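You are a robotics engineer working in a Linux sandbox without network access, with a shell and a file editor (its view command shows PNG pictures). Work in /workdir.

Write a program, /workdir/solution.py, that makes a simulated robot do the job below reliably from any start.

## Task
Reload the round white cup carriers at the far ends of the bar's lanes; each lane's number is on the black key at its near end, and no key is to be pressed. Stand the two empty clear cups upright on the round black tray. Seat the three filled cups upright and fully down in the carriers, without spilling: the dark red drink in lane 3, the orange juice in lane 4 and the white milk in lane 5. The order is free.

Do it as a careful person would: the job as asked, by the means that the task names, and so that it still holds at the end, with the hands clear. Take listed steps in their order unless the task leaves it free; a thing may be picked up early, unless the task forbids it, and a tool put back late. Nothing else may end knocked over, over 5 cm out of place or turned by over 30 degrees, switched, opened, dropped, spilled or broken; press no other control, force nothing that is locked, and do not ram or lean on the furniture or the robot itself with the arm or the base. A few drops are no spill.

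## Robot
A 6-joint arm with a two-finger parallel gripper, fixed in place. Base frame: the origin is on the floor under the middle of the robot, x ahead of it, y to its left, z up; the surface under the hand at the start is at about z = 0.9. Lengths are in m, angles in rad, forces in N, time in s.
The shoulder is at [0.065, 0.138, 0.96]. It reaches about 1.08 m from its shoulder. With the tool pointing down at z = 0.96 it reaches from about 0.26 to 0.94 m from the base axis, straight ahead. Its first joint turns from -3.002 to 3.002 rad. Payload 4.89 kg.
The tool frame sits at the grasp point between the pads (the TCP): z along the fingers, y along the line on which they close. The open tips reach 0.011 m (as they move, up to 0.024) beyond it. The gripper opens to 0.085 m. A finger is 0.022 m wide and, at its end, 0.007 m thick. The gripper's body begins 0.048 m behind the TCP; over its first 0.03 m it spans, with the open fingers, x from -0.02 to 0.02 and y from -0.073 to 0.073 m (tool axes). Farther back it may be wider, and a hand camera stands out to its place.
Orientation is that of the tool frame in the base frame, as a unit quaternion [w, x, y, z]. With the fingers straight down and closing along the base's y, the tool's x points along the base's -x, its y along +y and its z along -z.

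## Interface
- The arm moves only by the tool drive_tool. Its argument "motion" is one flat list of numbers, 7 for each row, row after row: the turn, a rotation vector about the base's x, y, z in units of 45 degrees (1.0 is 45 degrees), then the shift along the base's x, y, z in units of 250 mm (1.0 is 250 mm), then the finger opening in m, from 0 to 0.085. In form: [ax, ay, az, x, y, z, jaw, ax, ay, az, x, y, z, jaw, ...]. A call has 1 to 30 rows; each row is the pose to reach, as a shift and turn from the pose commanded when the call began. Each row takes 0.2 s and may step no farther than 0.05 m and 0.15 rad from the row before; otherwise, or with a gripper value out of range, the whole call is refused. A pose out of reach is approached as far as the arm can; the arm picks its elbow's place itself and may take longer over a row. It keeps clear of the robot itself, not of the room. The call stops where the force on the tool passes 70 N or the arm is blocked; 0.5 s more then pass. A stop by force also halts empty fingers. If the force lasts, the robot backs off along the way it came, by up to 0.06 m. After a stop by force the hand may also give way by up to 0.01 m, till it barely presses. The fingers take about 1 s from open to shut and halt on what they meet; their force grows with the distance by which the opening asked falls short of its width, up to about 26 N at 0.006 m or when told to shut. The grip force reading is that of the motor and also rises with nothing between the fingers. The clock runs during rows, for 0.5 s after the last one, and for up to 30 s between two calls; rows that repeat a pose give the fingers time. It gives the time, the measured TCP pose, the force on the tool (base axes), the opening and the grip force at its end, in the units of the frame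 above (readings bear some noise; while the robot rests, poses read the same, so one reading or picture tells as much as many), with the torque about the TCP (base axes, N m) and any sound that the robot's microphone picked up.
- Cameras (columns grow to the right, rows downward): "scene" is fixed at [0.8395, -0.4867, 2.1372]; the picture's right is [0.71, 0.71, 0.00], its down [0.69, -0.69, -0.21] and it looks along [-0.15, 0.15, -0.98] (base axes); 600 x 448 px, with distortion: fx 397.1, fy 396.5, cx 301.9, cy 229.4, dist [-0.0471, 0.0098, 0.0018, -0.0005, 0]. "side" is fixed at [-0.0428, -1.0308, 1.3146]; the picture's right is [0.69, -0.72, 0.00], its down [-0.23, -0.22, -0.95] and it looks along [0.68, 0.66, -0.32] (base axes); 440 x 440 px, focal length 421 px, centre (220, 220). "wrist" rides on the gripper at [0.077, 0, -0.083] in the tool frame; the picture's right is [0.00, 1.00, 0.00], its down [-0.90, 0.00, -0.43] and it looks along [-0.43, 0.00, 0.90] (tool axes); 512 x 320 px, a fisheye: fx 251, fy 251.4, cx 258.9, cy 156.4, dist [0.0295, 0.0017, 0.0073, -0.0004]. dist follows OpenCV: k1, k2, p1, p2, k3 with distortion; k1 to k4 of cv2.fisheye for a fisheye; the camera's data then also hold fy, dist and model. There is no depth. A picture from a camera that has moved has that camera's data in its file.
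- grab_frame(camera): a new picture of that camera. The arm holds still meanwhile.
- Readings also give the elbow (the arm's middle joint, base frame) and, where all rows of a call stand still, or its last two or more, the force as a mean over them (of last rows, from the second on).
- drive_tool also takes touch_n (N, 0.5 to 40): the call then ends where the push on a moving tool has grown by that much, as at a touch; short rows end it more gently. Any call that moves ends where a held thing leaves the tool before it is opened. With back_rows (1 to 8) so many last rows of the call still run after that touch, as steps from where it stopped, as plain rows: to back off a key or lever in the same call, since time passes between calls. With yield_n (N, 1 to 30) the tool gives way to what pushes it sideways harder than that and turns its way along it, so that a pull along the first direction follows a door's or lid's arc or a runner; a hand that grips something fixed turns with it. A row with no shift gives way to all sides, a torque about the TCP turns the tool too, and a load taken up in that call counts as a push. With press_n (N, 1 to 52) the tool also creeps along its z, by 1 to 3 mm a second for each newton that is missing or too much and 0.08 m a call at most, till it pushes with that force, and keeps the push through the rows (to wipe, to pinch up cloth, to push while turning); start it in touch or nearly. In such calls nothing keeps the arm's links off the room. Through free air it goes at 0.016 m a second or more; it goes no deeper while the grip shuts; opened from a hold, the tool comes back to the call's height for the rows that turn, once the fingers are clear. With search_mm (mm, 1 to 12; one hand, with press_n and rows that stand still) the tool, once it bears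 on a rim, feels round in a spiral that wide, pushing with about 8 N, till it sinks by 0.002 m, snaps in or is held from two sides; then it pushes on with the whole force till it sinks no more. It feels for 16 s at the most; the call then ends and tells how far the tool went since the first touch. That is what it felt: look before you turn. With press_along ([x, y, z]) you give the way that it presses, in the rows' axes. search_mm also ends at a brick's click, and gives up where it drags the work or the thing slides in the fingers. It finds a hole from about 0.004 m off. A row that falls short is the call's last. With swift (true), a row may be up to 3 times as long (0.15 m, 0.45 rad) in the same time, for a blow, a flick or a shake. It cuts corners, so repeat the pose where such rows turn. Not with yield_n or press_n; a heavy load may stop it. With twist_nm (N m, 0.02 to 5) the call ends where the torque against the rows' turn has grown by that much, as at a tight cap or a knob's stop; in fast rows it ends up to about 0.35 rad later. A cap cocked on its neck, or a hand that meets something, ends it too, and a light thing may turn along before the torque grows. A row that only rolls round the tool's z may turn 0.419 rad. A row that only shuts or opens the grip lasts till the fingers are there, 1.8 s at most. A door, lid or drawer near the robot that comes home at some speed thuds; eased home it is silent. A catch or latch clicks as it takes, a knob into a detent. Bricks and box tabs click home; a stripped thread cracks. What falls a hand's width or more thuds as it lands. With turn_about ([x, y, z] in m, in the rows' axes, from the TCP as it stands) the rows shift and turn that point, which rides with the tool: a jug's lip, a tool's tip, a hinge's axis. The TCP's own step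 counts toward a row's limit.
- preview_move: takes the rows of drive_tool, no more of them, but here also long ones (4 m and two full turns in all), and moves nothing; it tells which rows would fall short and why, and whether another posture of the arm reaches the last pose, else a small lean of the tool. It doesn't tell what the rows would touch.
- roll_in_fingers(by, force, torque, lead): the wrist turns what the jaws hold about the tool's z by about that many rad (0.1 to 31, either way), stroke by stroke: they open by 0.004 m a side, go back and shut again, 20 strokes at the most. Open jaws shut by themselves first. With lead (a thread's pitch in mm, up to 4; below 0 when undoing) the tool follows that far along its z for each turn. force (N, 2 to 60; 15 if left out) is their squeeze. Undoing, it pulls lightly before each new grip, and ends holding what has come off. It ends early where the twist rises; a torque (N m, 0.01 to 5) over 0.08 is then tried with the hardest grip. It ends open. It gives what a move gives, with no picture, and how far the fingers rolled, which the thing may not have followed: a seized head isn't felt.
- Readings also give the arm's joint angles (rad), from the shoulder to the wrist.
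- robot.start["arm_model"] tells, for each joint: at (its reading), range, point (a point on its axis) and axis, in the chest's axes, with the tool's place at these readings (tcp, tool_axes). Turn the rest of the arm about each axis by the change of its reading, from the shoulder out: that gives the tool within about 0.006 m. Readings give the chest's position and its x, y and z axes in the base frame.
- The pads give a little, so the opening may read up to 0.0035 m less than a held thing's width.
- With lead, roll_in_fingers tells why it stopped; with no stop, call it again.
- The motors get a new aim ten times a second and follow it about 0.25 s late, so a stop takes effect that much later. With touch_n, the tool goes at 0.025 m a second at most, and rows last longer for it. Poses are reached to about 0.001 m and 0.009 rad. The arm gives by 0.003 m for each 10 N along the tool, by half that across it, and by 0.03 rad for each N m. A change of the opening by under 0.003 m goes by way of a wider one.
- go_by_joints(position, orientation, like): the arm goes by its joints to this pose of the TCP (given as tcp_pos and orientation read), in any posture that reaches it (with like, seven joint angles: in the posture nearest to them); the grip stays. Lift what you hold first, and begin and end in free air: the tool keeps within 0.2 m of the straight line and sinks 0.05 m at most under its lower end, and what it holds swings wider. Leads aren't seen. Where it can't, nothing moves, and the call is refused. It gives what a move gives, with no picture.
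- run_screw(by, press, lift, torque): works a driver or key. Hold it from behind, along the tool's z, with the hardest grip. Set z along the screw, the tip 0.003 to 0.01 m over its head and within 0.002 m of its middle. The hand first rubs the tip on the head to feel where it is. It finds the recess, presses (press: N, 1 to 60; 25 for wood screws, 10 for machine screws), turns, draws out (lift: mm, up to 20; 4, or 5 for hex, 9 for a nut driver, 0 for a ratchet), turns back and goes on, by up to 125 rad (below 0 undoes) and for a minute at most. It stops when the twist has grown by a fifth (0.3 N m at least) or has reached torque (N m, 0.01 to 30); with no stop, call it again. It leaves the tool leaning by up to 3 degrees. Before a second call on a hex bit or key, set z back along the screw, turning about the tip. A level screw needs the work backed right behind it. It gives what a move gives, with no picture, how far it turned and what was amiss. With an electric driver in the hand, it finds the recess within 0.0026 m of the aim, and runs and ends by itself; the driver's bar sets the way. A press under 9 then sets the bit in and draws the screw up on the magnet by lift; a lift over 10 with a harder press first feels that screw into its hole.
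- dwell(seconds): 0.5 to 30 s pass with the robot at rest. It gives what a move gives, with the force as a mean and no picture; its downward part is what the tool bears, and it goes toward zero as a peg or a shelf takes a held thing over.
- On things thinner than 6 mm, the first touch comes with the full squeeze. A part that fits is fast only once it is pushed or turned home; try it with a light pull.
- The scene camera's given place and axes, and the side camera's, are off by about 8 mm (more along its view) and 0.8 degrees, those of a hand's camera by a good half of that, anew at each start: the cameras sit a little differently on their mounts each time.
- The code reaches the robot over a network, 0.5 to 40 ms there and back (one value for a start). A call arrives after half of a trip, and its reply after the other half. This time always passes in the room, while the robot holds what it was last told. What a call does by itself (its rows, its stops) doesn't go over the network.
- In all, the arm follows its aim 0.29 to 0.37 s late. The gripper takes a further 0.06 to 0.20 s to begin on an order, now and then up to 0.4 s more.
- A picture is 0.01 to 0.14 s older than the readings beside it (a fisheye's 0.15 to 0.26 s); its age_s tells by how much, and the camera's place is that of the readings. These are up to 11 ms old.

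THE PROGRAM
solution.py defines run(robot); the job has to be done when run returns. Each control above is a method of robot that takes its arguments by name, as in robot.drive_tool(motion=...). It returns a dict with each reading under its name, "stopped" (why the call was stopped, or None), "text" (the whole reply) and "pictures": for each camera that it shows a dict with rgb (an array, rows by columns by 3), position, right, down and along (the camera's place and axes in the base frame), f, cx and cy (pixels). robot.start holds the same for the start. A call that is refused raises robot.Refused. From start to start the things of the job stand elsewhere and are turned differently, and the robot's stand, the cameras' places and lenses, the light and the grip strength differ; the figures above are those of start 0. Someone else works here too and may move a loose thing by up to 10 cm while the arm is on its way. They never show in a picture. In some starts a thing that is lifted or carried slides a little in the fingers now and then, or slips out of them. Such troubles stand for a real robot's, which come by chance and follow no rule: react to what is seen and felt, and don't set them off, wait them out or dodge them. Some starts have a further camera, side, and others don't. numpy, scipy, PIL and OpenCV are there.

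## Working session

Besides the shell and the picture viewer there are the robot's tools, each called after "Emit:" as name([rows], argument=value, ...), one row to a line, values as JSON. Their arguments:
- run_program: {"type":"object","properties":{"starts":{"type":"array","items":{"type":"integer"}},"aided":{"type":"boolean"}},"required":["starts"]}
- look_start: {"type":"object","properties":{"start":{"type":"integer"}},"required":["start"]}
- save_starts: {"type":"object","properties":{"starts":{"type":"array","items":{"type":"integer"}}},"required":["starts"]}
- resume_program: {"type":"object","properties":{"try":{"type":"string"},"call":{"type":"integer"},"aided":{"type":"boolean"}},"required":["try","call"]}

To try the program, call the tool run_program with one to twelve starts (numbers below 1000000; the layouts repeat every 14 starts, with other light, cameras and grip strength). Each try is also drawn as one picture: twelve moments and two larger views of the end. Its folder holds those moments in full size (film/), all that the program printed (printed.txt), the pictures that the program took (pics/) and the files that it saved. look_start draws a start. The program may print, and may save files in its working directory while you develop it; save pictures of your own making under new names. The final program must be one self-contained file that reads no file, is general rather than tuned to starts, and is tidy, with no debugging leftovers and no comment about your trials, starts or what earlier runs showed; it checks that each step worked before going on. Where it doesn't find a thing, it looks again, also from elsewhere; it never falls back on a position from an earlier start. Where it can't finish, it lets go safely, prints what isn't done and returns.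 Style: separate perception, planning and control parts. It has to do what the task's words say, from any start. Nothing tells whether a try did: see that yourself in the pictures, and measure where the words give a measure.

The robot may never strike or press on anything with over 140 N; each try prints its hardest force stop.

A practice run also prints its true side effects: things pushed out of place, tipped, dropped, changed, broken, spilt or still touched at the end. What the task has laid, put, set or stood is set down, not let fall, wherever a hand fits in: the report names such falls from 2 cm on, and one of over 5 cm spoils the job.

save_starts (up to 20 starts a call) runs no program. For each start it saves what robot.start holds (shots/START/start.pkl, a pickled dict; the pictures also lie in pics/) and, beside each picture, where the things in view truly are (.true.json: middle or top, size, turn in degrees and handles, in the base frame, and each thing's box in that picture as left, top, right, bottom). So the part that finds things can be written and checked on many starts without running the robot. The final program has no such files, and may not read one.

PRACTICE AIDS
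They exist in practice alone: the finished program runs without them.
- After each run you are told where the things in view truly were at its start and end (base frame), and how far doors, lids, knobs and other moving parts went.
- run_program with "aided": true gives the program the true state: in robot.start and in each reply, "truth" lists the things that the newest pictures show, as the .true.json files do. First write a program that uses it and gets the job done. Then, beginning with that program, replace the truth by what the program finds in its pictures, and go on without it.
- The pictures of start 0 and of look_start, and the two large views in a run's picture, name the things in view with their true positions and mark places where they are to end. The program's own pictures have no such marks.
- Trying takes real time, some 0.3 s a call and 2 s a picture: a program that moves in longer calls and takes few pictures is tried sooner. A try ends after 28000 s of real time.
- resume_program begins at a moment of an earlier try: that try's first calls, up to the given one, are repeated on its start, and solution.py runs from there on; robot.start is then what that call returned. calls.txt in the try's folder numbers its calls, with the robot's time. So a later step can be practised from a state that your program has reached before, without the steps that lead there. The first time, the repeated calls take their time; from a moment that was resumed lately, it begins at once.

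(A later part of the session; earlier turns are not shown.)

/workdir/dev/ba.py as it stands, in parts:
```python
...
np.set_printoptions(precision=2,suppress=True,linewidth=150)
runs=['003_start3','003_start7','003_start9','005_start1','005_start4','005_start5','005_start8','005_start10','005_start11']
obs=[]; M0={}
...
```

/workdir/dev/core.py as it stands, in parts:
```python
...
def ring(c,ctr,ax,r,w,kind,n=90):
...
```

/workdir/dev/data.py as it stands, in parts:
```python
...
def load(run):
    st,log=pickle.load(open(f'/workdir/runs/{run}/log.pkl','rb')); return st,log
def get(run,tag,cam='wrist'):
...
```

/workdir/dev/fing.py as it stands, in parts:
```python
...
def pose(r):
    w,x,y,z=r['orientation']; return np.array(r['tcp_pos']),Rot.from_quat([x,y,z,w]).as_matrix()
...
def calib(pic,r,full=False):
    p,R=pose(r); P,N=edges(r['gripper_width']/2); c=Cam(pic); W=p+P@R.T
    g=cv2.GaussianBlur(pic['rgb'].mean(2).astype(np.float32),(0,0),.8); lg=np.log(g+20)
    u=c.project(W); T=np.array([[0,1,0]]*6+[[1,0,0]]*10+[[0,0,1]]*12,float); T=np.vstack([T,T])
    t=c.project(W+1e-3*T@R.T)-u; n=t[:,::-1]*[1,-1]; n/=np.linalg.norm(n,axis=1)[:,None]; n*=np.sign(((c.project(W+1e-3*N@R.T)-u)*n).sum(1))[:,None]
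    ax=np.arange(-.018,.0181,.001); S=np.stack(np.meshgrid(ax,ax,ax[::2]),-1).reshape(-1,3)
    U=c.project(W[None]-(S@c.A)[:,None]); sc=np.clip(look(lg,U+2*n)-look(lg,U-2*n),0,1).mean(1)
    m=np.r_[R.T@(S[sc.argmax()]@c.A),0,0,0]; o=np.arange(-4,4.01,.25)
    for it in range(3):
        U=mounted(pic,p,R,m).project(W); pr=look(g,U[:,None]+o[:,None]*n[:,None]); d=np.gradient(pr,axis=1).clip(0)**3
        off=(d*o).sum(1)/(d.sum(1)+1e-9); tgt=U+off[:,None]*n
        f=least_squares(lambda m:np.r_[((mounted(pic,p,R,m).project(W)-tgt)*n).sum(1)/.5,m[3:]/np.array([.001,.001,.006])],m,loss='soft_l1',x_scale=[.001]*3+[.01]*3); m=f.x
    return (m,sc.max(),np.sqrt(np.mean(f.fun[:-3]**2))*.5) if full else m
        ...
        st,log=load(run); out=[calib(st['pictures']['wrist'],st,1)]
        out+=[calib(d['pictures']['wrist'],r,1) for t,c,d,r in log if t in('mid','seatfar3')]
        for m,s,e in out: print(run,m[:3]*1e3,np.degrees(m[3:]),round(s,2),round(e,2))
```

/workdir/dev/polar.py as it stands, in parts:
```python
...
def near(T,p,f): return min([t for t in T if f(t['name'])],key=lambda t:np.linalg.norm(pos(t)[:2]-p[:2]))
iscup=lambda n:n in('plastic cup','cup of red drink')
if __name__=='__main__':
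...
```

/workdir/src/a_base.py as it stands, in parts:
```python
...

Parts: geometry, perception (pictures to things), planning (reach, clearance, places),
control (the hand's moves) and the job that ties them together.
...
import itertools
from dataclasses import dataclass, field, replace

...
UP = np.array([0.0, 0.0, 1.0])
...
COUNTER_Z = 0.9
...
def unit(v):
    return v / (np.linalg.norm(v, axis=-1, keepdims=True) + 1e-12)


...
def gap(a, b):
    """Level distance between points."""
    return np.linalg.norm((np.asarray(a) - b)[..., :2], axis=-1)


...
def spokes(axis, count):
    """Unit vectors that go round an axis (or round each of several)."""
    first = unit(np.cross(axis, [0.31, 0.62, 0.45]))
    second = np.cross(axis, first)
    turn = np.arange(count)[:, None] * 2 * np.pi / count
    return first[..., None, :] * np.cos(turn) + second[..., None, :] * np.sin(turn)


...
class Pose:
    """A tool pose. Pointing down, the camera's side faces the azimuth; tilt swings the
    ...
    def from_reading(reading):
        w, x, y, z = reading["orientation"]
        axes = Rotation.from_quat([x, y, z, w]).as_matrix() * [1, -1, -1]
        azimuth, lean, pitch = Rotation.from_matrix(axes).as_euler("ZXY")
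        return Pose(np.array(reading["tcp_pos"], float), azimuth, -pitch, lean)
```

View /workdir/view/a.png

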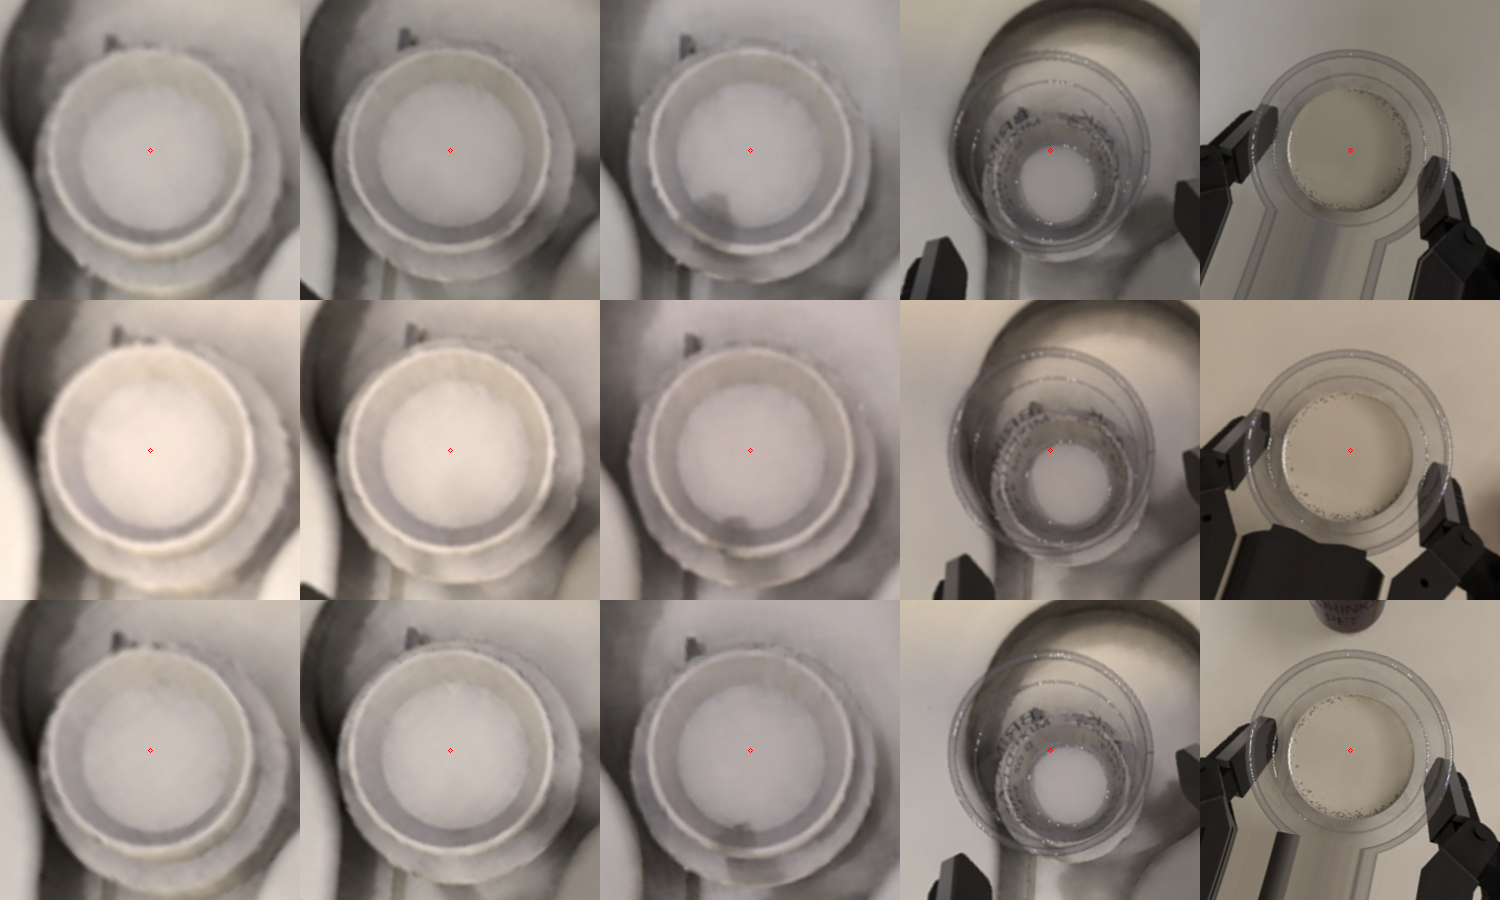

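```bash
cd /workdir; cat > src/b_view.py <<'E'


# ------------------------------------------------------------------ perception: pictures

def pick(image, uv):
    """Image values at fractional pixel places of any array shape."""
    flat = uv.reshape(-1, 2).astype(np.float32)
    rows = np.vstack([flat, np.zeros((-len(flat) % 1000, 2), np.float32)]).reshape(-1, 1000, 2)
    values = cv2.remap(image, rows, None, cv2.INTER_LINEAR, borderMode=cv2.BORDER_REPLICATE)
    return values.reshape(-1, *image.shape[2:])[:len(flat)].reshape(*uv.shape[:-1], *image.shape[2:])


def maximise(score, guess, span, step):
    """The best point of a grid round the guess, refined by ever finer steps."""
    step = np.array(step, float)
    ticks = [np.arange(-round(s / h), round(s / h) + 1) * h for s, h in zip(span, step)]
    points = guess + np.stack(np.meshgrid(*ticks), -1).reshape(-1, len(step))
    values = np.concatenate([score(points[i:i + 3000]) for i in range(0, len(points), 3000)])
    best = points[values.argmax()]
    moves = np.array(list(itertools.product((0, -1, 1), repeat=len(step))))
    for halving in range(1, 4):
        for _ in range(4):
            values = score(best + moves * step / 2 ** halving)
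            best = best + moves[values.argmax()] * step / 2 ** halving
            if not values.argmax():
                break
    return best, values.max()


@dataclass(frozen=True)
class Ring:
    """A circular feature of a thing, at a height over the thing's foot. Its kind is a
    "line" of either shade, a "bright" line, an "edge" either way or a "dark" disc's edge."""
    height: float
    radius: float
    width: float
    kind: str

    def contrast(self, inside, middle, outside):
        """From log brightness across the ring to evidence between 0 and 1."""
        if self.kind == "dark":
            step, half = outside - inside, 0.6
        elif self.kind == "edge":
            step, half = np.abs(outside - inside), 0.15
        else:
            step, half = middle - np.maximum(inside, outside), 0.06
            if self.kind == "line":
                step = np.maximum(step, np.minimum(inside, outside) - middle)
        step = np.maximum(step, 0)
        return step / (step + half)


class View:
    """A wrist picture. The mount is the camera's small shift and roll in tool axes."""

    def __init__(self, picture, pose, mount):
        self.picture, self.pose = picture, pose
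        self.rgb = picture["rgb"].astype(np.float32)
        self.origin = picture["position"] + pose.axes @ mount[:3]
        axes = np.array([picture[name] for name in ("right", "down", "along")], float)
        self.axes = Rotation.from_rotvec([0, 0, mount[3]]).as_matrix() @ axes
        self.focal = np.array([picture["f"], picture.get("fy", picture["f"])])
        self.shades = {}

    def project(self, points):
        ray = (points - self.origin) @ self.axes.T
        across = np.hypot(ray[..., 0], ray[..., 1]) + 1e-12
        angle = np.arctan2(across, ray[..., 2])
        bent = angle * np.polyval([*self.picture["dist"][3::-1], 1], angle * angle)
        return ray[..., :2] * (bent / across)[..., None] * self.focal + [self.picture["cx"], self.picture["cy"]]

    def pixel_size(self, point):
        return np.linalg.norm(point - self.origin, axis=-1) / self.focal[0]

    def shade(self, blur=0.5):
        """Log brightness, blurred by so many pixels."""
        blur = round(max(blur, 0.5) * 4) / 4
        if blur not in self.shades:
            self.shades[blur] = np.log(cv2.GaussianBlur(self.rgb.mean(2), (0, 0), blur) + 12)
        return self.shades[blur]

    def in_frame(self, uv):
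        return ((uv > 2) & (uv < np.array(self.rgb.shape[1::-1]) - 3)).all(-1)

    def shows(self, points):
        """Which points are in the frame and not behind the open gripper."""
        eye = (self.origin - self.pose.p) @ self.pose.axes
        ray = (points - self.origin) @ self.pose.axes
        clear = self.in_frame(self.project(points))
        for face in (0.018, -0.014):
            part = (face - eye[0]) / np.minimum(ray[..., 0], -1e-9)
            y, z = np.abs(eye[1] + part * ray[..., 1]), eye[2] + part * ray[..., 2]
            finger = (y > 0.039) & (y < 0.06) & (z < 0.015)
            links = (y > 0.025) & (y < 0.08) & (z < -0.018)
            clear &= ~((part < 1) & (finger | links | (z < -0.045)))
        return clear

    def ring_score(self, ring, foot, axis, count=72):
        """Evidence for the ring on things with these feet and axes."""
        centre = foot + ring.height * axis
        uv = self.project(centre[..., None, :] + ring.radius * spokes(axis, count))
        normal = unit((np.roll(uv, 1, -2) - np.roll(uv, -1, -2))[..., ::-1] * [1, -1])
        normal *= np.sign(((uv - uv.mean(-2, keepdims=True)) * normal).sum((-1, -2)))[..., None, None]
        width = ring.width / self.pixel_size(centre.reshape(-1, 3).mean(0))
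        shade, step = self.shade(0.3 * width), max(0.85 * width, 1.9) * normal
        evidence = ring.contrast(pick(shade, uv - step), pick(shade, uv), pick(shade, uv + step))
        return (evidence * self.in_frame(uv)).mean(-1)

    def ring_map(self, ring, feet, count=48):
        """Evidence for an upright thing's ring over a level grid of feet, and the part of
        the ring that is in view."""
        points = feet + ring.height * UP
        cell = gap(feet[0, 0], feet[0, 1])
        top = pick(self.shade(), self.project(points))
        top = cv2.GaussianBlur(top, (0, 0), max(0.3 * ring.width / cell, 0.3))
        shown = self.shows(points).astype(np.float32)
        step = max(0.85 * ring.width, 0.003)

        def moved(image, way, distance):
            shift = np.c_[np.eye(2), -way[1::-1] * distance / cell]
            return cv2.warpAffine(image, shift, image.shape[::-1], borderMode=cv2.BORDER_REPLICATE)

        evidence, seen = np.zeros_like(top), np.zeros_like(top)
        for way in spokes(UP, count):
            visible = moved(shown, way, ring.radius - step) * moved(shown, way, ring.radius + step)
            evidence += visible * ring.contrast(*(moved(top, way, ring.radius + d) for d in (-step, 0, step)))
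            seen += visible
        return evidence / np.maximum(seen, 0.6 * count), seen / count


def find_mount(pictures, pose, opening):
    """The camera's offset from its stated place, from the outline of the open fingers.
    The fingers keep their place in all pictures, so the brightest values frame them best."""
    half, tip, side = opening / 2 + 0.0012, 0.0115, 0.011
    marks = []
    for s in (-1, 1):
        marks += [([side, s * (half + y), tip], [0, 1, 0], [1, 0, 1]) for y in np.linspace(0.001, 0.005, 6)]
        marks += [([x, s * half, tip], [1, 0, 0], [0, -s, 0]) for x in np.linspace(-0.007, 0.009, 10)]
        marks += [([-side, s * half, z], [0, 0, 1], [0, -s, 0]) for z in np.linspace(-0.018, 0.007, 12)]
    points, along, outward = np.array(marks).transpose(1, 0, 2) @ pose.axes.T
    points = points + pose.p
    picture = dict(pictures[-1], rgb=np.max([p["rgb"] for p in pictures], 0))
    stated = View(picture, pose, np.zeros(4))
    uv = stated.project(points)
    normal = unit((stated.project(points + 1e-3 * along) - uv)[:, ::-1] * [1, -1])
    normal *= np.sign(((stated.project(points + 1e-3 * outward) - uv) * normal).sum(1))[:, None]

    def outline_score(shifts):
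        uv = stated.project(points - (shifts @ stated.axes)[:, None])
        return np.clip(pick(stated.shade(0.8), uv + 2 * normal) - pick(stated.shade(0.8), uv - 2 * normal), 0, 1).mean(1)

    shift, _ = maximise(outline_score, np.zeros(3), [0.02] * 3, [0.001, 0.001, 0.002])
    mount = np.r_[shift @ stated.axes @ pose.axes, 0]
    offsets = np.linspace(-4, 4, 33)
    for _ in range(3):
        uv = View(picture, pose, mount).project(points)
        profile = np.exp(pick(stated.shade(0.8), uv[:, None] + offsets[:, None] * normal[:, None]))
        rise = np.gradient(profile, axis=1).clip(0) ** 3
        edge = uv + (rise @ offsets / (rise.sum(1) + 1e-9))[:, None] * normal

        def misfit(m):
            return np.r_[((View(picture, pose, m).project(points) - edge) * normal).sum(1) * 2, m[3] / 0.006]

        mount = least_squares(misfit, mount, loss="soft_l1", x_scale=0.002).x
    return mount
E
cat > dev/lib.py <<'E'
import sys,glob,pickle,numpy as np,cv2
np.set_printoptions(precision=3,suppress=True,linewidth=170)
exec(''.join(open(f).read() for f in sorted(glob.glob('/workdir/src/*.py'))).replace('from dataclasses import','import sys; from dataclasses import'))
def load(run): return pickle.load(open(f'/workdir/runs/{run}/log.pkl','rb'))
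def pos(t): return np.array(t.get('centre',t.get('top')))
iscup=lambda n:n in('plastic cup','cup of red drink')
def near(T,p,f=iscup): return min([t for t in T if f(t['name'])],key=lambda t:gap(pos(t),p))
def views(run):
    st,log=load(run); L=[(t,d,r) for t,c,d,r in log if c=='wrist']
    S=[x for x in L if x[0] in('survey','mid','seatfar3','seatfar4') or x[0][0]=='s' and len(x[0])==2] or [('',st,st)]
    m=find_mount([d['pictures']['wrist'] for t,d,r in S],Pose.from_reading(S[-1][2]),S[-1][2]['gripper_width'])
    return m,{t:(View(d['pictures']['wrist'],Pose.from_reading(r),m),d.get('truth'),r) for t,d,r in L}
FULL=['003_start3','003_start7','003_start9','005_start1','005_start4','005_start5','005_start8','005_start10','005_start11']
E
cat > dev/t1.py <<'E'
from lib import *
M=pickle.load(open('/workdir/dev/mounts.pkl','rb')); V={}
for run in FULL:
    m,V[run]=views(run); print(run,m[:3]*1e3,np.degrees(m[3]).round(2),'minus BA',(m[:3]-M[run][:3])*1e3)
H=np.arange(-.012,.092,.001); R=np.arange(.02,.043,.0005); out=[]
def heat(sel,kind,w,foot):
    S=np.zeros((len(H),len(R))); n=0
    for run in FULL[3:]:
        for tag,(v,T,r) in V[run].items():
            if not sel(tag): continue
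            f=foot(T,v)
            if f is None: continue
            n+=1
            for j,rr in enumerate(R): S[:,j]+=np.concatenate([v.ring_score(Ring(0,rr,w,kind),f+h[:,None]*UP,UP) for h in np.array_split(H,3)])
    S/=n; mx=cv2.dilate(S,np.ones((11,5))); pk=sorted([(-S[i,j],H[i],R[j]) for i,j in zip(*np.where(S==mx))])[:4]
    print(kind,n,[(round(-a,2),round(b,4),round(c,4)) for a,b,c in np.array(pk).tolist()])
    out.append(cv2.resize(cv2.applyColorMap((S/S.max()*255).astype(np.uint8)[::-1],cv2.COLORMAP_VIRIDIS),(235,520),interpolation=0))
def cupfoot(T,v):
    t=near(T,v.pose.p); return None if t['tilt'] else pos(t)-.041*UP
seat=lambda T,v:pos(near(T,v.pose.p,lambda n:'seat' in n))
heat(lambda t:t[:-1] in('after_e','over_e'),'line',.002,cupfoot)
heat(lambda t:t[:-1] in('far_e','close_e','in_e'),'line',.0028,cupfoot)
heat(lambda t:t[:-1] in('far_f','close_f','in_f','after_f'),'line',.0028,cupfoot)
heat(lambda t:t[:-1] in('far_f','close_f','in_f','after_f'),'edge',.002,cupfoot)
heat(lambda t:t[:4]=='seat','bright',.002,seat)
heat(lambda t:t[:4]=='seat','edge',.002,seat)
cv2.imwrite('/workdir/view/a.png',np.hstack(out))
E
cd dev; time python3 t1.py
```

```text
003_start3 [ 3.491 -3.237 -2.835] 0.08 minus BA [1.497 0.525 1.229]
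003_start7 [ 3.394  0.591 -2.113] 0.24 minus BA [2.172 0.87  4.062]
003_start9 [ 1.799 -1.81   3.448] -0.21 minus BA [ 0.953  0.817 -1.322]
005_start1 [ 2.996 -0.217  4.139] 0.04 minus BA [ 2.436  0.851 -1.04 ]
005_start4 [10.457 -2.641  5.953] -0.15 minus BA [2.107 2.98  1.337]
005_start5 [-2.773  4.148  1.889] 0.18 minus BA [1.577 1.409 0.306]
005_start8 [  6.581   2.835 -10.725] 0.28 minus BA [0.881 1.555 1.581]
005_start10 [ 3.269  1.219 -8.911] 0.31 minus BA [ 0.649 -0.016  0.909]
005_start11 [ 3.956 -1.725  5.795] 0.27 minus BA [ 1.104  2.083 -0.714]
line 16 [(0.38, 0.073, 0.036), (0.32, 0.088, 0.038), (0.31, 0.077, 0.0335), (0.3, 0.015, 0.0245)]
line 36 [(0.36, 0.016, 0.0385), (0.27, 0.005, 0.0415), (0.25, 0.024, 0.0405), (0.24, 0.048, 0.031)]
line 70 [(0.25, 0.09, 0.037), (0.15, 0.074, 0.035), (0.14, 0.067, 0.0385), (0.12, 0.08, 0.032)]
edge 70 [(0.56, 0.069, 0.0315), (0.5, 0.09, 0.0395), (0.39, 0.059, 0.0415), (0.26, 0.025, 0.032)]
bright 36 [(0.39, 0.016, 0.038), (0.04, 0.058, 0.021), (0.0, 0.008, 0.0235), (0.0, -0.012, 0.02)]
edge 36 [(0.53, 0.015, 0.0405), (0.49, 0.025, 0.0375), (0.45, 0.016, 0.036), (0.44, 0.007, 0.029)]
real	0m26.568s
user	0m24.080s
sys	0m2.622s
```

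View /workdir/view/a.png

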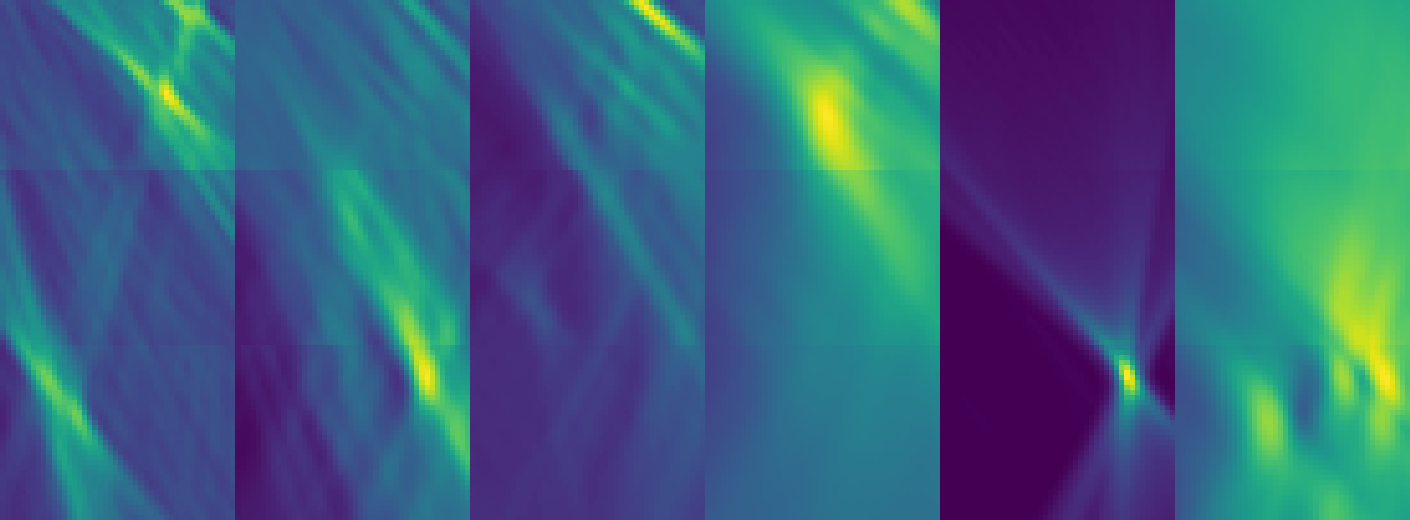

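```bash
cd /workdir/dev; cat > t2.py <<'E'
from lib import *
def six(v,m):
    w=View(v.picture,v.pose,np.r_[m[:3],0]); w.axes=Rotation.from_rotvec(m[3:]).as_matrix()@w.axes; return w
OBS={}
for run in FULL:
    m,V=views(run); obs=[]; K={}
    for tag,(v,T,r) in V.items():
        for t in T:
            if 'key' in t['name']: K[t['name']]=pos(t)
    for tag,(v,T,r) in V.items():
        if tag[:3]=='key' or tag=='survey':
            for k in K.values():
                if not v.shows(k+.02*spokes(UP,8)).all() or v.pixel_size(k)>.0016: continue
                c=k.copy()
                for it in range(3):
                    g=np.arange(-.018,.0181,.0005); X,Y=np.meshgrid(g,g); P=c+np.stack([X,Y,0*X],-1); b=pick(v.rgb.mean(2),v.project(P)); w=((b<.6*np.median(b))&(X*X+Y*Y<.018**2)).astype(np.uint8)
                    if w.sum()<20: break
                    (a,bb),rr=cv2.minEnclosingCircle(cv2.findNonZero(w)); c=c+[g[0]+a*.0005,g[0]+bb*.0005,0]
                else:
                    if rr*.0005<.014: obs.append(('key',tag,v,k,v.project(c)[None],rr*.0005))
        kind=tag.split('_')[0]
        if kind in('far','hover','close','in','after') and tag[-2]=='f' or tag[:-1]=='after_e':
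            t=near(T,v.pose.p)
            if t['tilt']: continue
            f=pos(t)-.041*UP; ring=Ring(.088,.037,.0028,'line'); cl='rim'
        elif tag[:4]=='seat': f=pos(near(T,v.pose.p,lambda n:'seat' in n)); ring=Ring(.016,.038,.002,'bright'); cl='lip'
        else: continue
        B=np.array([[1,0,0],[0,1,0],unit(f+ring.height*UP-v.origin)])
        x,s=maximise(lambda X:v.ring_score(ring,f+X@B,UP),np.zeros(3),[.003,.003,.006],[.001,.001,.002])
        obs.append((cl,tag,v,f,v.project(f+x@B+ring.height*UP+ring.radius*spokes(UP,8)),s))
    OBS[run]=(m,obs)
sp=spokes(UP,8)
def res(x,split=False):
    o=[]
    for i,run in enumerate(FULL):
        m=x[4+6*i:10+6*i]; o.append(('prior',m[3:]/.02))
        for cl,tag,v,f,uv,s in OBS[run][1]:
            P=f[None] if cl=='key' else f+x[0 if cl=='rim' else 2]*UP+x[1 if cl=='rim' else 3]*sp
            o.append((cl,(six(v,m).project(P)-uv).ravel()*(2 if cl=='key' else 1)))
    return o if split else np.concatenate([a for _,a in o])
f=least_squares(res,np.r_[.085,.037,.012,.038,np.concatenate([np.r_[OBS[r][0][:3],0,0,0] for r in FULL])],loss='soft_l1',x_scale=.002,max_nfev=14)
print('shape',f.x[:4]*1e3); o=res(f.x,True)
for c in('key','rim','lip'): print(c,sum(k==c for k,_ in o),np.median(np.abs(np.concatenate([a for k,a in o if k==c]))))
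print('key r',np.median([o[5] for r in FULL for o in OBS[r][1] if o[0]=='key']))
M={}
for i,run in enumerate(FULL):
    M[run]=m=f.x[4+6*i:10+6*i]; v=OBS[run][1][0][2]; w=six(v,m); tips=v.pose.p
    a=(tips-v.origin)@v.axes.T-(tips-w.origin)@w.axes.T
    print(run,m[:3]*1e3,np.degrees(m[3:]),'fing-BA',(OBS[run][0][:3]-m[:3])*1e3,'TCP in cam, fing-BA',a*1e3)
pickle.dump(M,open('mounts2.pkl','wb'))
E
time python3 t2.py
```

```text
shape [83.351 37.505  7.882 38.883]
key 40 1.2782736605178684
rim 150 0.6558458226019752
lip 54 0.24806789465378642
key r 0.013277832031249999
003_start3 [-0.638 -2.574 -1.155] [0.016 0.061 0.149] fing-BA [ 4.129 -0.663 -1.68 ] TCP in cam, fing-BA [0.585 3.028 3.291]
003_start7 [-0.908  0.089 -1.247] [-0.12  -0.418  0.347] fing-BA [ 4.302  0.502 -0.866] TCP in cam, fing-BA [0.336 3.287 2.71 ]
003_start9 [-0.903 -1.837  6.636] [ 0.314 -0.006 -0.131] fing-BA [ 2.702  0.027 -3.188] TCP in cam, fing-BA [0.038 1.625 3.843]
005_start1 [-0.646 -0.699  6.322] [-0.139 -0.026  0.164] fing-BA [ 3.642  0.482 -2.183] TCP in cam, fing-BA [-0.356  2.099  3.623]
005_start4 [ 6.354 -5.726  5.595] [-0.225 -1.024  0.045] fing-BA [4.102 3.085 0.358] TCP in cam, fing-BA [-1.051  3.429  1.517]
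005_start5 [-6.171  2.544  4.907] [ 0.152 -0.369  0.342] fing-BA [ 3.398  1.604 -3.018] TCP in cam, fing-BA [-0.882  2.036  4.117]
005_start8 [ 3.158  1.18  -9.986] [ 0.054 -0.14   0.433] fing-BA [ 3.423  1.655 -0.739] TCP in cam, fing-BA [-1.288  2.884  2.108]
005_start10 [ 0.539  2.065 -9.303] [0.157 0.15  0.329] fing-BA [ 2.73  -0.846  0.392] TCP in cam, fing-BA [0.536 2.96  0.724]
005_start11 [ 1.07  -2.213  8.944] [0.293 0.071 0.383] fing-BA [ 2.887  0.488 -3.149] TCP in cam, fing-BA [-0.54   1.753  3.893]
real	0m59.873s
user	0m55.170s
sys	0m1.353s
```

```bash
cd /workdir/dev; cat > t3.py <<'E'
from lib import *
def six(v,m):
    w=View(v.picture,v.pose,np.r_[m[:3],0]); w.axes=Rotation.from_rotvec(m[3:]).as_matrix()@w.axes; return w
M=pickle.load(open('mounts2.pkl','rb')); rows=[]
for run in ('005_start10','005_start11'):
    m,V=views(run); v=six(V['seatfar3'][0],M[run]); rgb=np.max([V[t][0].rgb for t in('mid','seatfar3','seatfar4','survey')],0); ims=[]
    for s in(-1,1):
        c=v.project(v.pose.p+v.pose.axes@[0,s*.048,-.008]).astype(int); k=6; a=c-[55,45]
        im=cv2.resize(((rgb[a[1]:a[1]+90,a[0]:a[0]+110,::-1]/255)**.55*255).astype(np.uint8),None,fx=k,fy=k,interpolation=cv2.INTER_CUBIC)
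        C=[[x,s*y,z] for x in(-.011,.011) for y in(.0425,.0495) for z in(-.026,.011)]; U=(v.project(v.pose.p+np.array(C)@v.pose.axes.T)-a+.5)*k
        for i in range(8):
            for j in(1,2,4):
                if not i&j: cv2.line(im,tuple(U[i].astype(int)),tuple(U[i|j].astype(int)),(0,0,255),1)
        ims.append(im)
    rows.append(np.hstack(ims))
cv2.imwrite('../view/a.png',np.vstack(rows))
E
python3 t3.py
```

```text
(no output)
```

View /workdir/view/a.png

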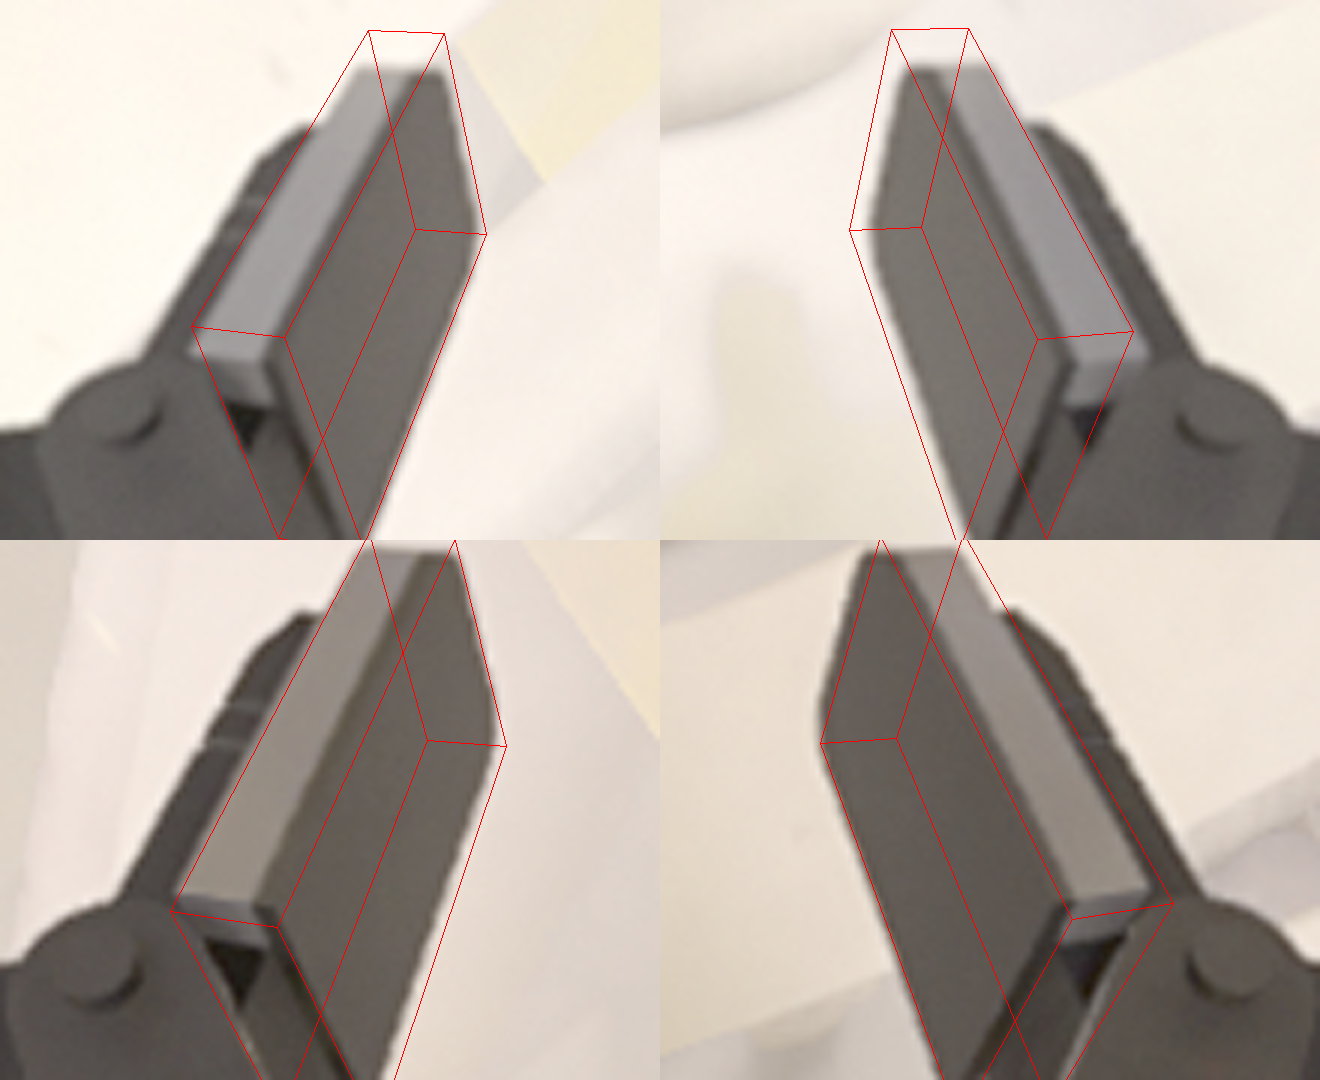

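```bash
cd /workdir; sed -i 's|half, tip, side = opening / 2 + 0.0012, 0.0115, 0.011|half, tip, side = opening / 2 + 0.0004, 0.008, 0.011|; s|for z in np.linspace(-0.018, 0.007, 12)|for z in np.linspace(-0.02, 0.004, 12)|' src/b_view.py; cd dev; sed -i "s/mounts.pkl/mounts2.pkl/" t1.py; sed -i 's/for h in np.array_split(H,3)/for h in np.array_split(H,7)/' t1.py; time python3 t1.py
```

```text
003_start3 [ 1.945 -3.193 -4.414] 0.08 minus BA [ 2.583 -0.62  -3.259]
003_start7 [ 1.852  0.574 -3.69 ] 0.23 minus BA [ 2.76   0.484 -2.444]
003_start9 [ 0.28  -1.773  1.732] -0.2 minus BA [ 1.184  0.064 -4.904]
005_start1 [ 1.465 -0.199  2.404] 0.03 minus BA [ 2.111  0.5   -3.918]
005_start4 [ 8.801 -2.608  4.191] -0.14 minus BA [ 2.446  3.118 -1.404]
005_start5 [-4.194  4.093  0.214] 0.16 minus BA [ 1.977  1.549 -4.693]
005_start8 [  4.995   2.801 -12.125] 0.26 minus BA [ 1.837  1.621 -2.139]
005_start10 [  1.722   1.213 -10.391] 0.29 minus BA [ 1.183 -0.852 -1.088]
005_start11 [ 2.408 -1.645  4.023] 0.22 minus BA [ 1.338  0.568 -4.921]
line 16 [(0.37, 0.083, 0.0395), (0.36, 0.067, 0.0375), (0.34, 0.006, 0.026), (0.32, 0.07, 0.035)]
line 36 [(0.36, 0.011, 0.0395), (0.25, 0.028, 0.0385), (0.24, 0.037, 0.033), (0.24, 0.047, 0.033)]
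line 70 [(0.26, 0.085, 0.038), (0.16, 0.069, 0.036), (0.13, 0.061, 0.0395), (0.13, 0.075, 0.033)]
edge 70 [(0.55, 0.063, 0.0325), (0.5, 0.086, 0.0405), (0.38, 0.054, 0.0425), (0.25, 0.02, 0.0325)]
bright 36 [(0.37, 0.009, 0.0395), (0.01, 0.091, 0.0205), (0.0, 0.003, 0.0235), (0.0, 0.012, 0.02)]
edge 36 [(0.54, 0.009, 0.0415), (0.5, 0.018, 0.0385), (0.44, 0.0, 0.0295), (0.35, 0.078, 0.04)]
real	0m53.151s
user	0m50.329s
sys	0m2.911s
```

```bash
cd /workdir; sed -i 's|half, tip, side = opening / 2 + 0.0004, 0.008, 0.011|half, tip, side = opening / 2 + 0.0015, 0.007, 0.011|' src/b_view.py; cd dev; time python3 t1.py
```

```text
003_start3 [ 4.052 -3.254 -8.061] 0.08 minus BA [ 4.69  -0.681 -6.906]
003_start7 [ 3.956  0.599 -7.339] 0.25 minus BA [ 4.863  0.51  -6.093]
003_start9 [ 2.356 -1.824 -1.728] -0.22 minus BA [ 3.259  0.013 -8.364]
005_start1 [ 3.571 -0.225 -1.044] 0.04 minus BA [ 4.217  0.473 -7.366]
005_start4 [11.052 -2.659  0.799] -0.14 minus BA [ 4.698  3.067 -4.796]
005_start5 [-2.249  4.171 -3.302] 0.19 minus BA [ 3.922  1.627 -8.209]
005_start8 [  7.155   2.846 -16.017] 0.28 minus BA [ 3.997  1.666 -6.03 ]
005_start10 [  3.816   1.221 -14.166] 0.31 minus BA [ 3.277 -0.844 -4.864]
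005_start11 [ 4.523 -1.752  0.635] 0.27 minus BA [ 3.453  0.461 -8.309]
line 16 [(0.35, 0.085, 0.04), (0.35, 0.068, 0.038), (0.32, 0.091, 0.037), (0.31, 0.002, 0.0285)]
line 36 [(0.31, 0.013, 0.04), (0.24, 0.049, 0.033), (0.22, 0.034, 0.034), (0.2, 0.078, 0.0385)]
line 70 [(0.25, 0.087, 0.0385), (0.15, 0.07, 0.0365), (0.13, 0.064, 0.04), (0.12, 0.069, 0.042)]
edge 70 [(0.53, 0.064, 0.0335), (0.49, 0.089, 0.0405), (0.25, 0.022, 0.033)]
bright 36 [(0.34, 0.009, 0.04), (0.0, 0.003, 0.024), (0.0, 0.013, 0.02), (0.0, -0.012, 0.02)]
edge 36 [(0.54, 0.009, 0.042), (0.5, 0.018, 0.039), (0.43, 0.0, 0.03), (0.35, 0.078, 0.0405)]
real	0m38.397s
user	0m36.315s
sys	0m2.421s
```

```bash
cd /workdir; sed -i 's|half, tip, side = opening / 2 + 0.0015, 0.007, 0.011|half, tip, side = opening / 2 - 0.0005, 0.009, 0.011|' src/b_view.py; cd dev; time python3 t1.py
```

```text
003_start3 [ 0.217 -3.147 -1.263] 0.07 minus BA [ 0.855 -0.573 -0.108]
003_start7 [ 0.123  0.553 -0.529] 0.21 minus BA [1.031 0.464 0.717]
003_start9 [-1.417 -1.734  4.733] -0.18 minus BA [-0.514  0.103 -1.903]
005_start1 [-0.26  -0.175  5.4  ] 0.02 minus BA [ 0.386  0.524 -0.921]
005_start4 [ 6.967 -2.572  7.142] -0.14 minus BA [0.613 3.154 1.547]
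005_start5 [-5.812  4.034  3.268] 0.14 minus BA [ 0.359  1.49  -1.639]
005_start8 [ 3.223  2.764 -8.767] 0.23 minus BA [0.064 1.584 1.22 ]
005_start10 [-0.006  1.214 -7.122] 0.26 minus BA [-0.545 -0.851  2.181]
005_start11 [ 0.671 -1.561  6.994] 0.19 minus BA [-0.399  0.652 -1.95 ]
line 16 [(0.37, 0.065, 0.037), (0.37, 0.081, 0.039), (0.34, 0.007, 0.0255), (0.34, 0.087, 0.0365)]
line 36 [(0.41, 0.01, 0.039), (0.27, 0.037, 0.0325), (0.22, 0.085, 0.0375), (0.22, 0.08, 0.0395)]
line 70 [(0.27, 0.084, 0.0375), (0.15, 0.068, 0.0355), (0.14, 0.061, 0.0385), (0.13, 0.069, 0.04)]
edge 70 [(0.55, 0.063, 0.032), (0.51, 0.085, 0.04), (0.38, 0.053, 0.042), (0.25, 0.02, 0.032)]
bright 36 [(0.38, 0.01, 0.0385), (0.01, 0.079, 0.033), (0.0, 0.002, 0.0235), (0.0, -0.012, 0.02)]
edge 36 [(0.54, 0.009, 0.041), (0.5, 0.018, 0.038), (0.44, 0.0, 0.0295), (0.35, 0.078, 0.039)]
real	0m40.568s
user	0m38.706s
sys	0m2.168s
```

```bash
cd /workdir; cat > src/c_things.py <<'E'


# ------------------------------------------------------------------ perception: things

CUP_HEIGHT, CUP_RADIUS = 0.082, 0.039
CUP_RIM = Ring(0.083, 0.0378, 0.0028, "line")
CUP_STEP = Ring(0.067, 0.036, 0.002, "line")
CUP_BASE = Ring(0.007, 0.0255, 0.002, "line")
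DRINK_TOP = Ring(0.063, 0.032, 0.002, "edge")
CARRIER_LIP = Ring(0.010, 0.0387, 0.002, "bright")
CARRIER_FLOOR = Ring(0.0, 0.0295, 0.002, "edge")
SEAT_Z = COUNTER_Z - 0.004
TRAY_RIM = Ring(0.018, 0.175, 0.009, "dark")
TRAY_Z, TRAY_TOP = COUNTER_Z + 0.004, COUNTER_Z + 0.024
KEY_Z = COUNTER_Z + 0.007


def level_grid(centre, half, cell, z):
    """Points of a level square; columns run along x and rows along y."""
    ticks = np.arange(-round(half / cell), round(half / cell) + 1) * cell
    x, y = np.meshgrid(centre[0] + ticks, centre[1] + ticks)
    return np.stack([x, y, np.full_like(x, z)], -1)


def peaks(evidence, grid, least, spacing):
    """The local maxima of a map as (point, value), best first."""
    evidence, found = evidence.copy(), []
    while evidence.max() > least and len(found) < 12:
        index = np.unravel_index(evidence.argmax(), evidence.shape)
        found.append((grid[index], evidence[index]))
        evidence[gap(grid, grid[index]) < spacing] = 0
    return found


def fused_map(views, grid, ring):
    """The views' mean evidence for a ring; nearer and fuller sights count for more."""
    cell = gap(grid[0, 0], grid[0, 1])
    total, weights = np.zeros(grid.shape[:2]), np.zeros(grid.shape[:2])
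    for view in views:
        near = gap(grid, view.origin) < 0.5 + ring.radius
        part = np.ix_(near.any(1), near.any(0))
        if min(grid[part].shape[:2]) < 2:
            continue
        evidence, seen = view.ring_map(ring, grid[part])
        slack = 2 * round(0.003 / cell) + 1
        weight = seen ** 2 * (0.4 / np.linalg.norm(grid[part] - view.origin, axis=-1)) ** 4
        total[part] += weight * cv2.dilate(evidence, np.ones((slack, slack)))
        weights[part] += weight
    return total / (weights + 0.05)
E
python3 - <<'E'
s=open('/workdir/src/b_view.py').read()
s=s.replace("shift = np.c_[np.eye(2), -way[1::-1] * distance / cell]","shift = np.c_[np.eye(2), -way[:2] * distance / cell]")
open('/workdir/src/b_view.py','w').write(s)
E
cat > dev/t4.py <<'E'
from lib import *
import time
rows=[]
for s in range(7):
    m,V=views(f'010_start{s}'); vs=[v for v,T,r in V.values()]; T=[t for v,TT,r in V.values() for t in TT]
    P={tuple(pos(t)):t['name'] for t in T}
    def name(p):
        k=min(P,key=lambda q:gap(np.array(q),p)); d=gap(np.array(k),p); return f'{P[k][:6]}{d*1e3:.0f}' if d<.02 else f'({p[0]:.2f},{p[1]:.2f})'
    t0=time.time(); g=level_grid([.7,-.1],.8,.002,.898); M={n:fused_map(vs,g,r) for n,r in dict(rim=CUP_RIM,drink=DRINK_TOP,lip=replace(CARRIER_LIP,height=.008),floor=replace(CARRIER_FLOOR,height=-.002)).items()}
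    g2=level_grid([.7,-.1],1.1,.005,.9); tr=fused_map(vs,g2,TRAY_RIM); print('start',s,round(time.time()-t0,1))
    for n,mp,gg in (('rim',M['rim'],g),('rim*drink',np.sqrt(M['rim']*M['drink']),g),('lip',M['lip'],g),('lip*floor',np.sqrt(M['lip']*M['floor']),g),('tray',tr,g2)):
        print('  ',n,' '.join(f'{name(p)}:{v:.2f}' for p,v in peaks(mp,gg,.02,.07)[:7 if n!='tray' else 2]))
    if s in(0,5): rows.append(np.hstack([np.clip(M[n][:,150:650]*k,0,255) for n,k in(('rim',700),('drink',400),('lip',700))]))
cv2.imwrite('../view/a.png',cv2.resize(np.vstack(rows).astype(np.uint8),None,fx=.8,fy=.8))
E
cd dev; python3 t4.py
```

```text
start 0 11.3
   rim plasti3:0.27 plasti4:0.23 plasti7:0.22 cup of7:0.18 (0.96,-0.16):0.15 (0.42,-0.16):0.15 (0.28,0.32):0.15
   rim*drink cup of4:0.37 plasti4:0.33 plasti4:0.29 plasti7:0.28 (0.42,-0.16):0.26 (0.96,-0.15):0.24 (0.28,0.32):0.23
   lip plasti4:0.27 plasti5:0.26 third 5:0.14 (0.54,-0.59):0.11 (0.28,0.24):0.09 (1.00,0.62):0.08 (0.28,0.31):0.08
   lip*floor plasti3:0.35 plasti4:0.34 (0.28,0.24):0.20 third 8:0.19 (0.53,-0.60):0.18 cup of20:0.17 (0.27,0.31):0.16
   tray round 5:0.46 (0.45,0.29):0.14
start 1 11.4
   rim plasti0:0.28 plasti3:0.25 plasti3:0.22 plasti4:0.21 cup of2:0.19 (0.93,0.04):0.16 (0.24,-0.00):0.15
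   rim*drink cup of1:0.36 plasti2:0.35 plasti3:0.29 plasti3:0.28 plasti9:0.27 (0.93,0.04):0.25 (0.22,-0.28):0.22
   lip plasti5:0.27 plasti4:0.24 third 4:0.19 (1.01,0.53):0.12 (0.58,-0.66):0.10 (1.08,-0.26):0.09 cup of20:0.08
   lip*floor plasti4:0.35 plasti2:0.32 third 4:0.23 cup of19:0.21 (1.01,0.52):0.18 (1.08,-0.26):0.18 (0.27,-0.18):0.16
   tray round 7:0.53 (0.98,0.40):0.14
start 2 9.5
   rim plasti3:0.32 plasti4:0.27 plasti7:0.26 (1.06,-0.53):0.22 (0.96,-0.17):0.19 cup of2:0.17 (0.93,0.11):0.17
   rim*drink plasti3:0.38 cup of2:0.37 plasti7:0.32 plasti5:0.31 plasti4:0.27 (0.93,0.12):0.25 (0.42,-0.15):0.24
   lip plasti4:0.32 plasti5:0.28 third 7:0.23 (1.00,0.62):0.14 (0.77,-0.62):0.12 (0.57,-0.59):0.10 (0.27,-0.43):0.10
   lip*floor plasti4:0.39 plasti5:0.36 third 7:0.27 (0.27,0.24):0.19 (1.00,0.62):0.18 (0.72,-0.44):0.17 (0.78,-0.62):0.17
   tray round 7:0.51 (0.46,0.29):0.15
start 3 10.2
   rim plasti3:0.22 plasti2:0.22 plasti2:0.18 plasti3:0.17 (0.58,-0.59):0.16 cup of2:0.14 (0.93,0.65):0.14
   rim*drink cup of2:0.32 plasti1:0.31 plasti2:0.28 plasti0:0.26 plasti3:0.26 (0.93,0.18):0.22 (0.59,-0.60):0.22
   lip plasti2:0.26 plasti4:0.22 third 2:0.12 (0.58,-0.60):0.11 (0.57,-0.68):0.08 (0.27,-0.53):0.07 (0.20,-0.28):0.07
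   lip*floor plasti0:0.33 plasti2:0.30 third 5:0.18 (0.28,-0.19):0.15 (0.58,-0.59):0.15 (0.60,-0.27):0.14 (0.22,-0.26):0.14
   tray round 8:0.54 (0.96,0.35):0.14
start 4 10.6
   rim plasti4:0.28 plasti3:0.24 (0.25,0.00):0.21 plasti6:0.17 (0.93,0.65):0.17 plasti1:0.16 cup of3:0.15
   rim*drink cup of3:0.35 plasti3:0.32 plasti3:0.30 (0.25,0.00):0.28 plasti3:0.27 plasti4:0.27 (0.94,0.19):0.22
   lip plasti4:0.28 plasti4:0.22 third 2:0.11 (0.61,-0.54):0.09 (0.60,-0.62):0.08 (0.35,-0.59):0.08 (0.45,-0.46):0.07
   lip*floor plasti3:0.35 plasti3:0.32 third 2:0.17 (0.34,-0.58):0.16 (0.28,-0.19):0.15 (1.07,-0.00):0.14 (0.27,0.01):0.13
   tray round 8:0.56 (0.14,0.27):0.16
start 5 10.4
   rim plasti1:0.31 plasti2:0.26 plasti4:0.24 plasti3:0.24 cup of2:0.22 (1.11,-0.50):0.21 (0.93,0.64):0.19
   rim*drink cup of6:0.39 plasti1:0.37 plasti0:0.33 plasti4:0.32 plasti4:0.31 (0.94,0.18):0.24 (0.44,-0.02):0.23
   lip plasti3:0.30 plasti3:0.29 third 1:0.18 (0.58,-0.64):0.11 (0.56,-0.71):0.09 (1.04,-0.42):0.09 (0.21,-0.28):0.07
   lip*floor plasti3:0.37 plasti3:0.37 third 1:0.23 (1.04,-0.42):0.18 (1.08,-0.08):0.16 (0.28,-0.19):0.15 (0.58,-0.61):0.15
   tray round 6:0.54 (0.96,0.35):0.15
start 6 10.5
   rim plasti3:0.25 cup of4:0.24 plasti3:0.23 plasti6:0.23 plasti5:0.18 (0.93,0.64):0.17 (0.54,-0.51):0.16
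   rim*drink cup of4:0.41 plasti3:0.35 plasti3:0.31 plasti3:0.30 plasti5:0.28 (0.30,-0.30):0.23 (0.91,0.45):0.23
   lip plasti5:0.32 plasti6:0.30 third 10:0.14 (0.27,-0.30):0.09 (0.97,-0.47):0.08 (0.41,-0.55):0.07 (0.27,0.01):0.07
   lip*floor plasti5:0.37 plasti6:0.36 third 10:0.21 (0.27,0.01):0.19 (0.98,-0.47):0.18 (0.28,-0.19):0.17 (0.27,-0.31):0.16
   tray round 7:0.54 (0.45,0.38):0.15
```

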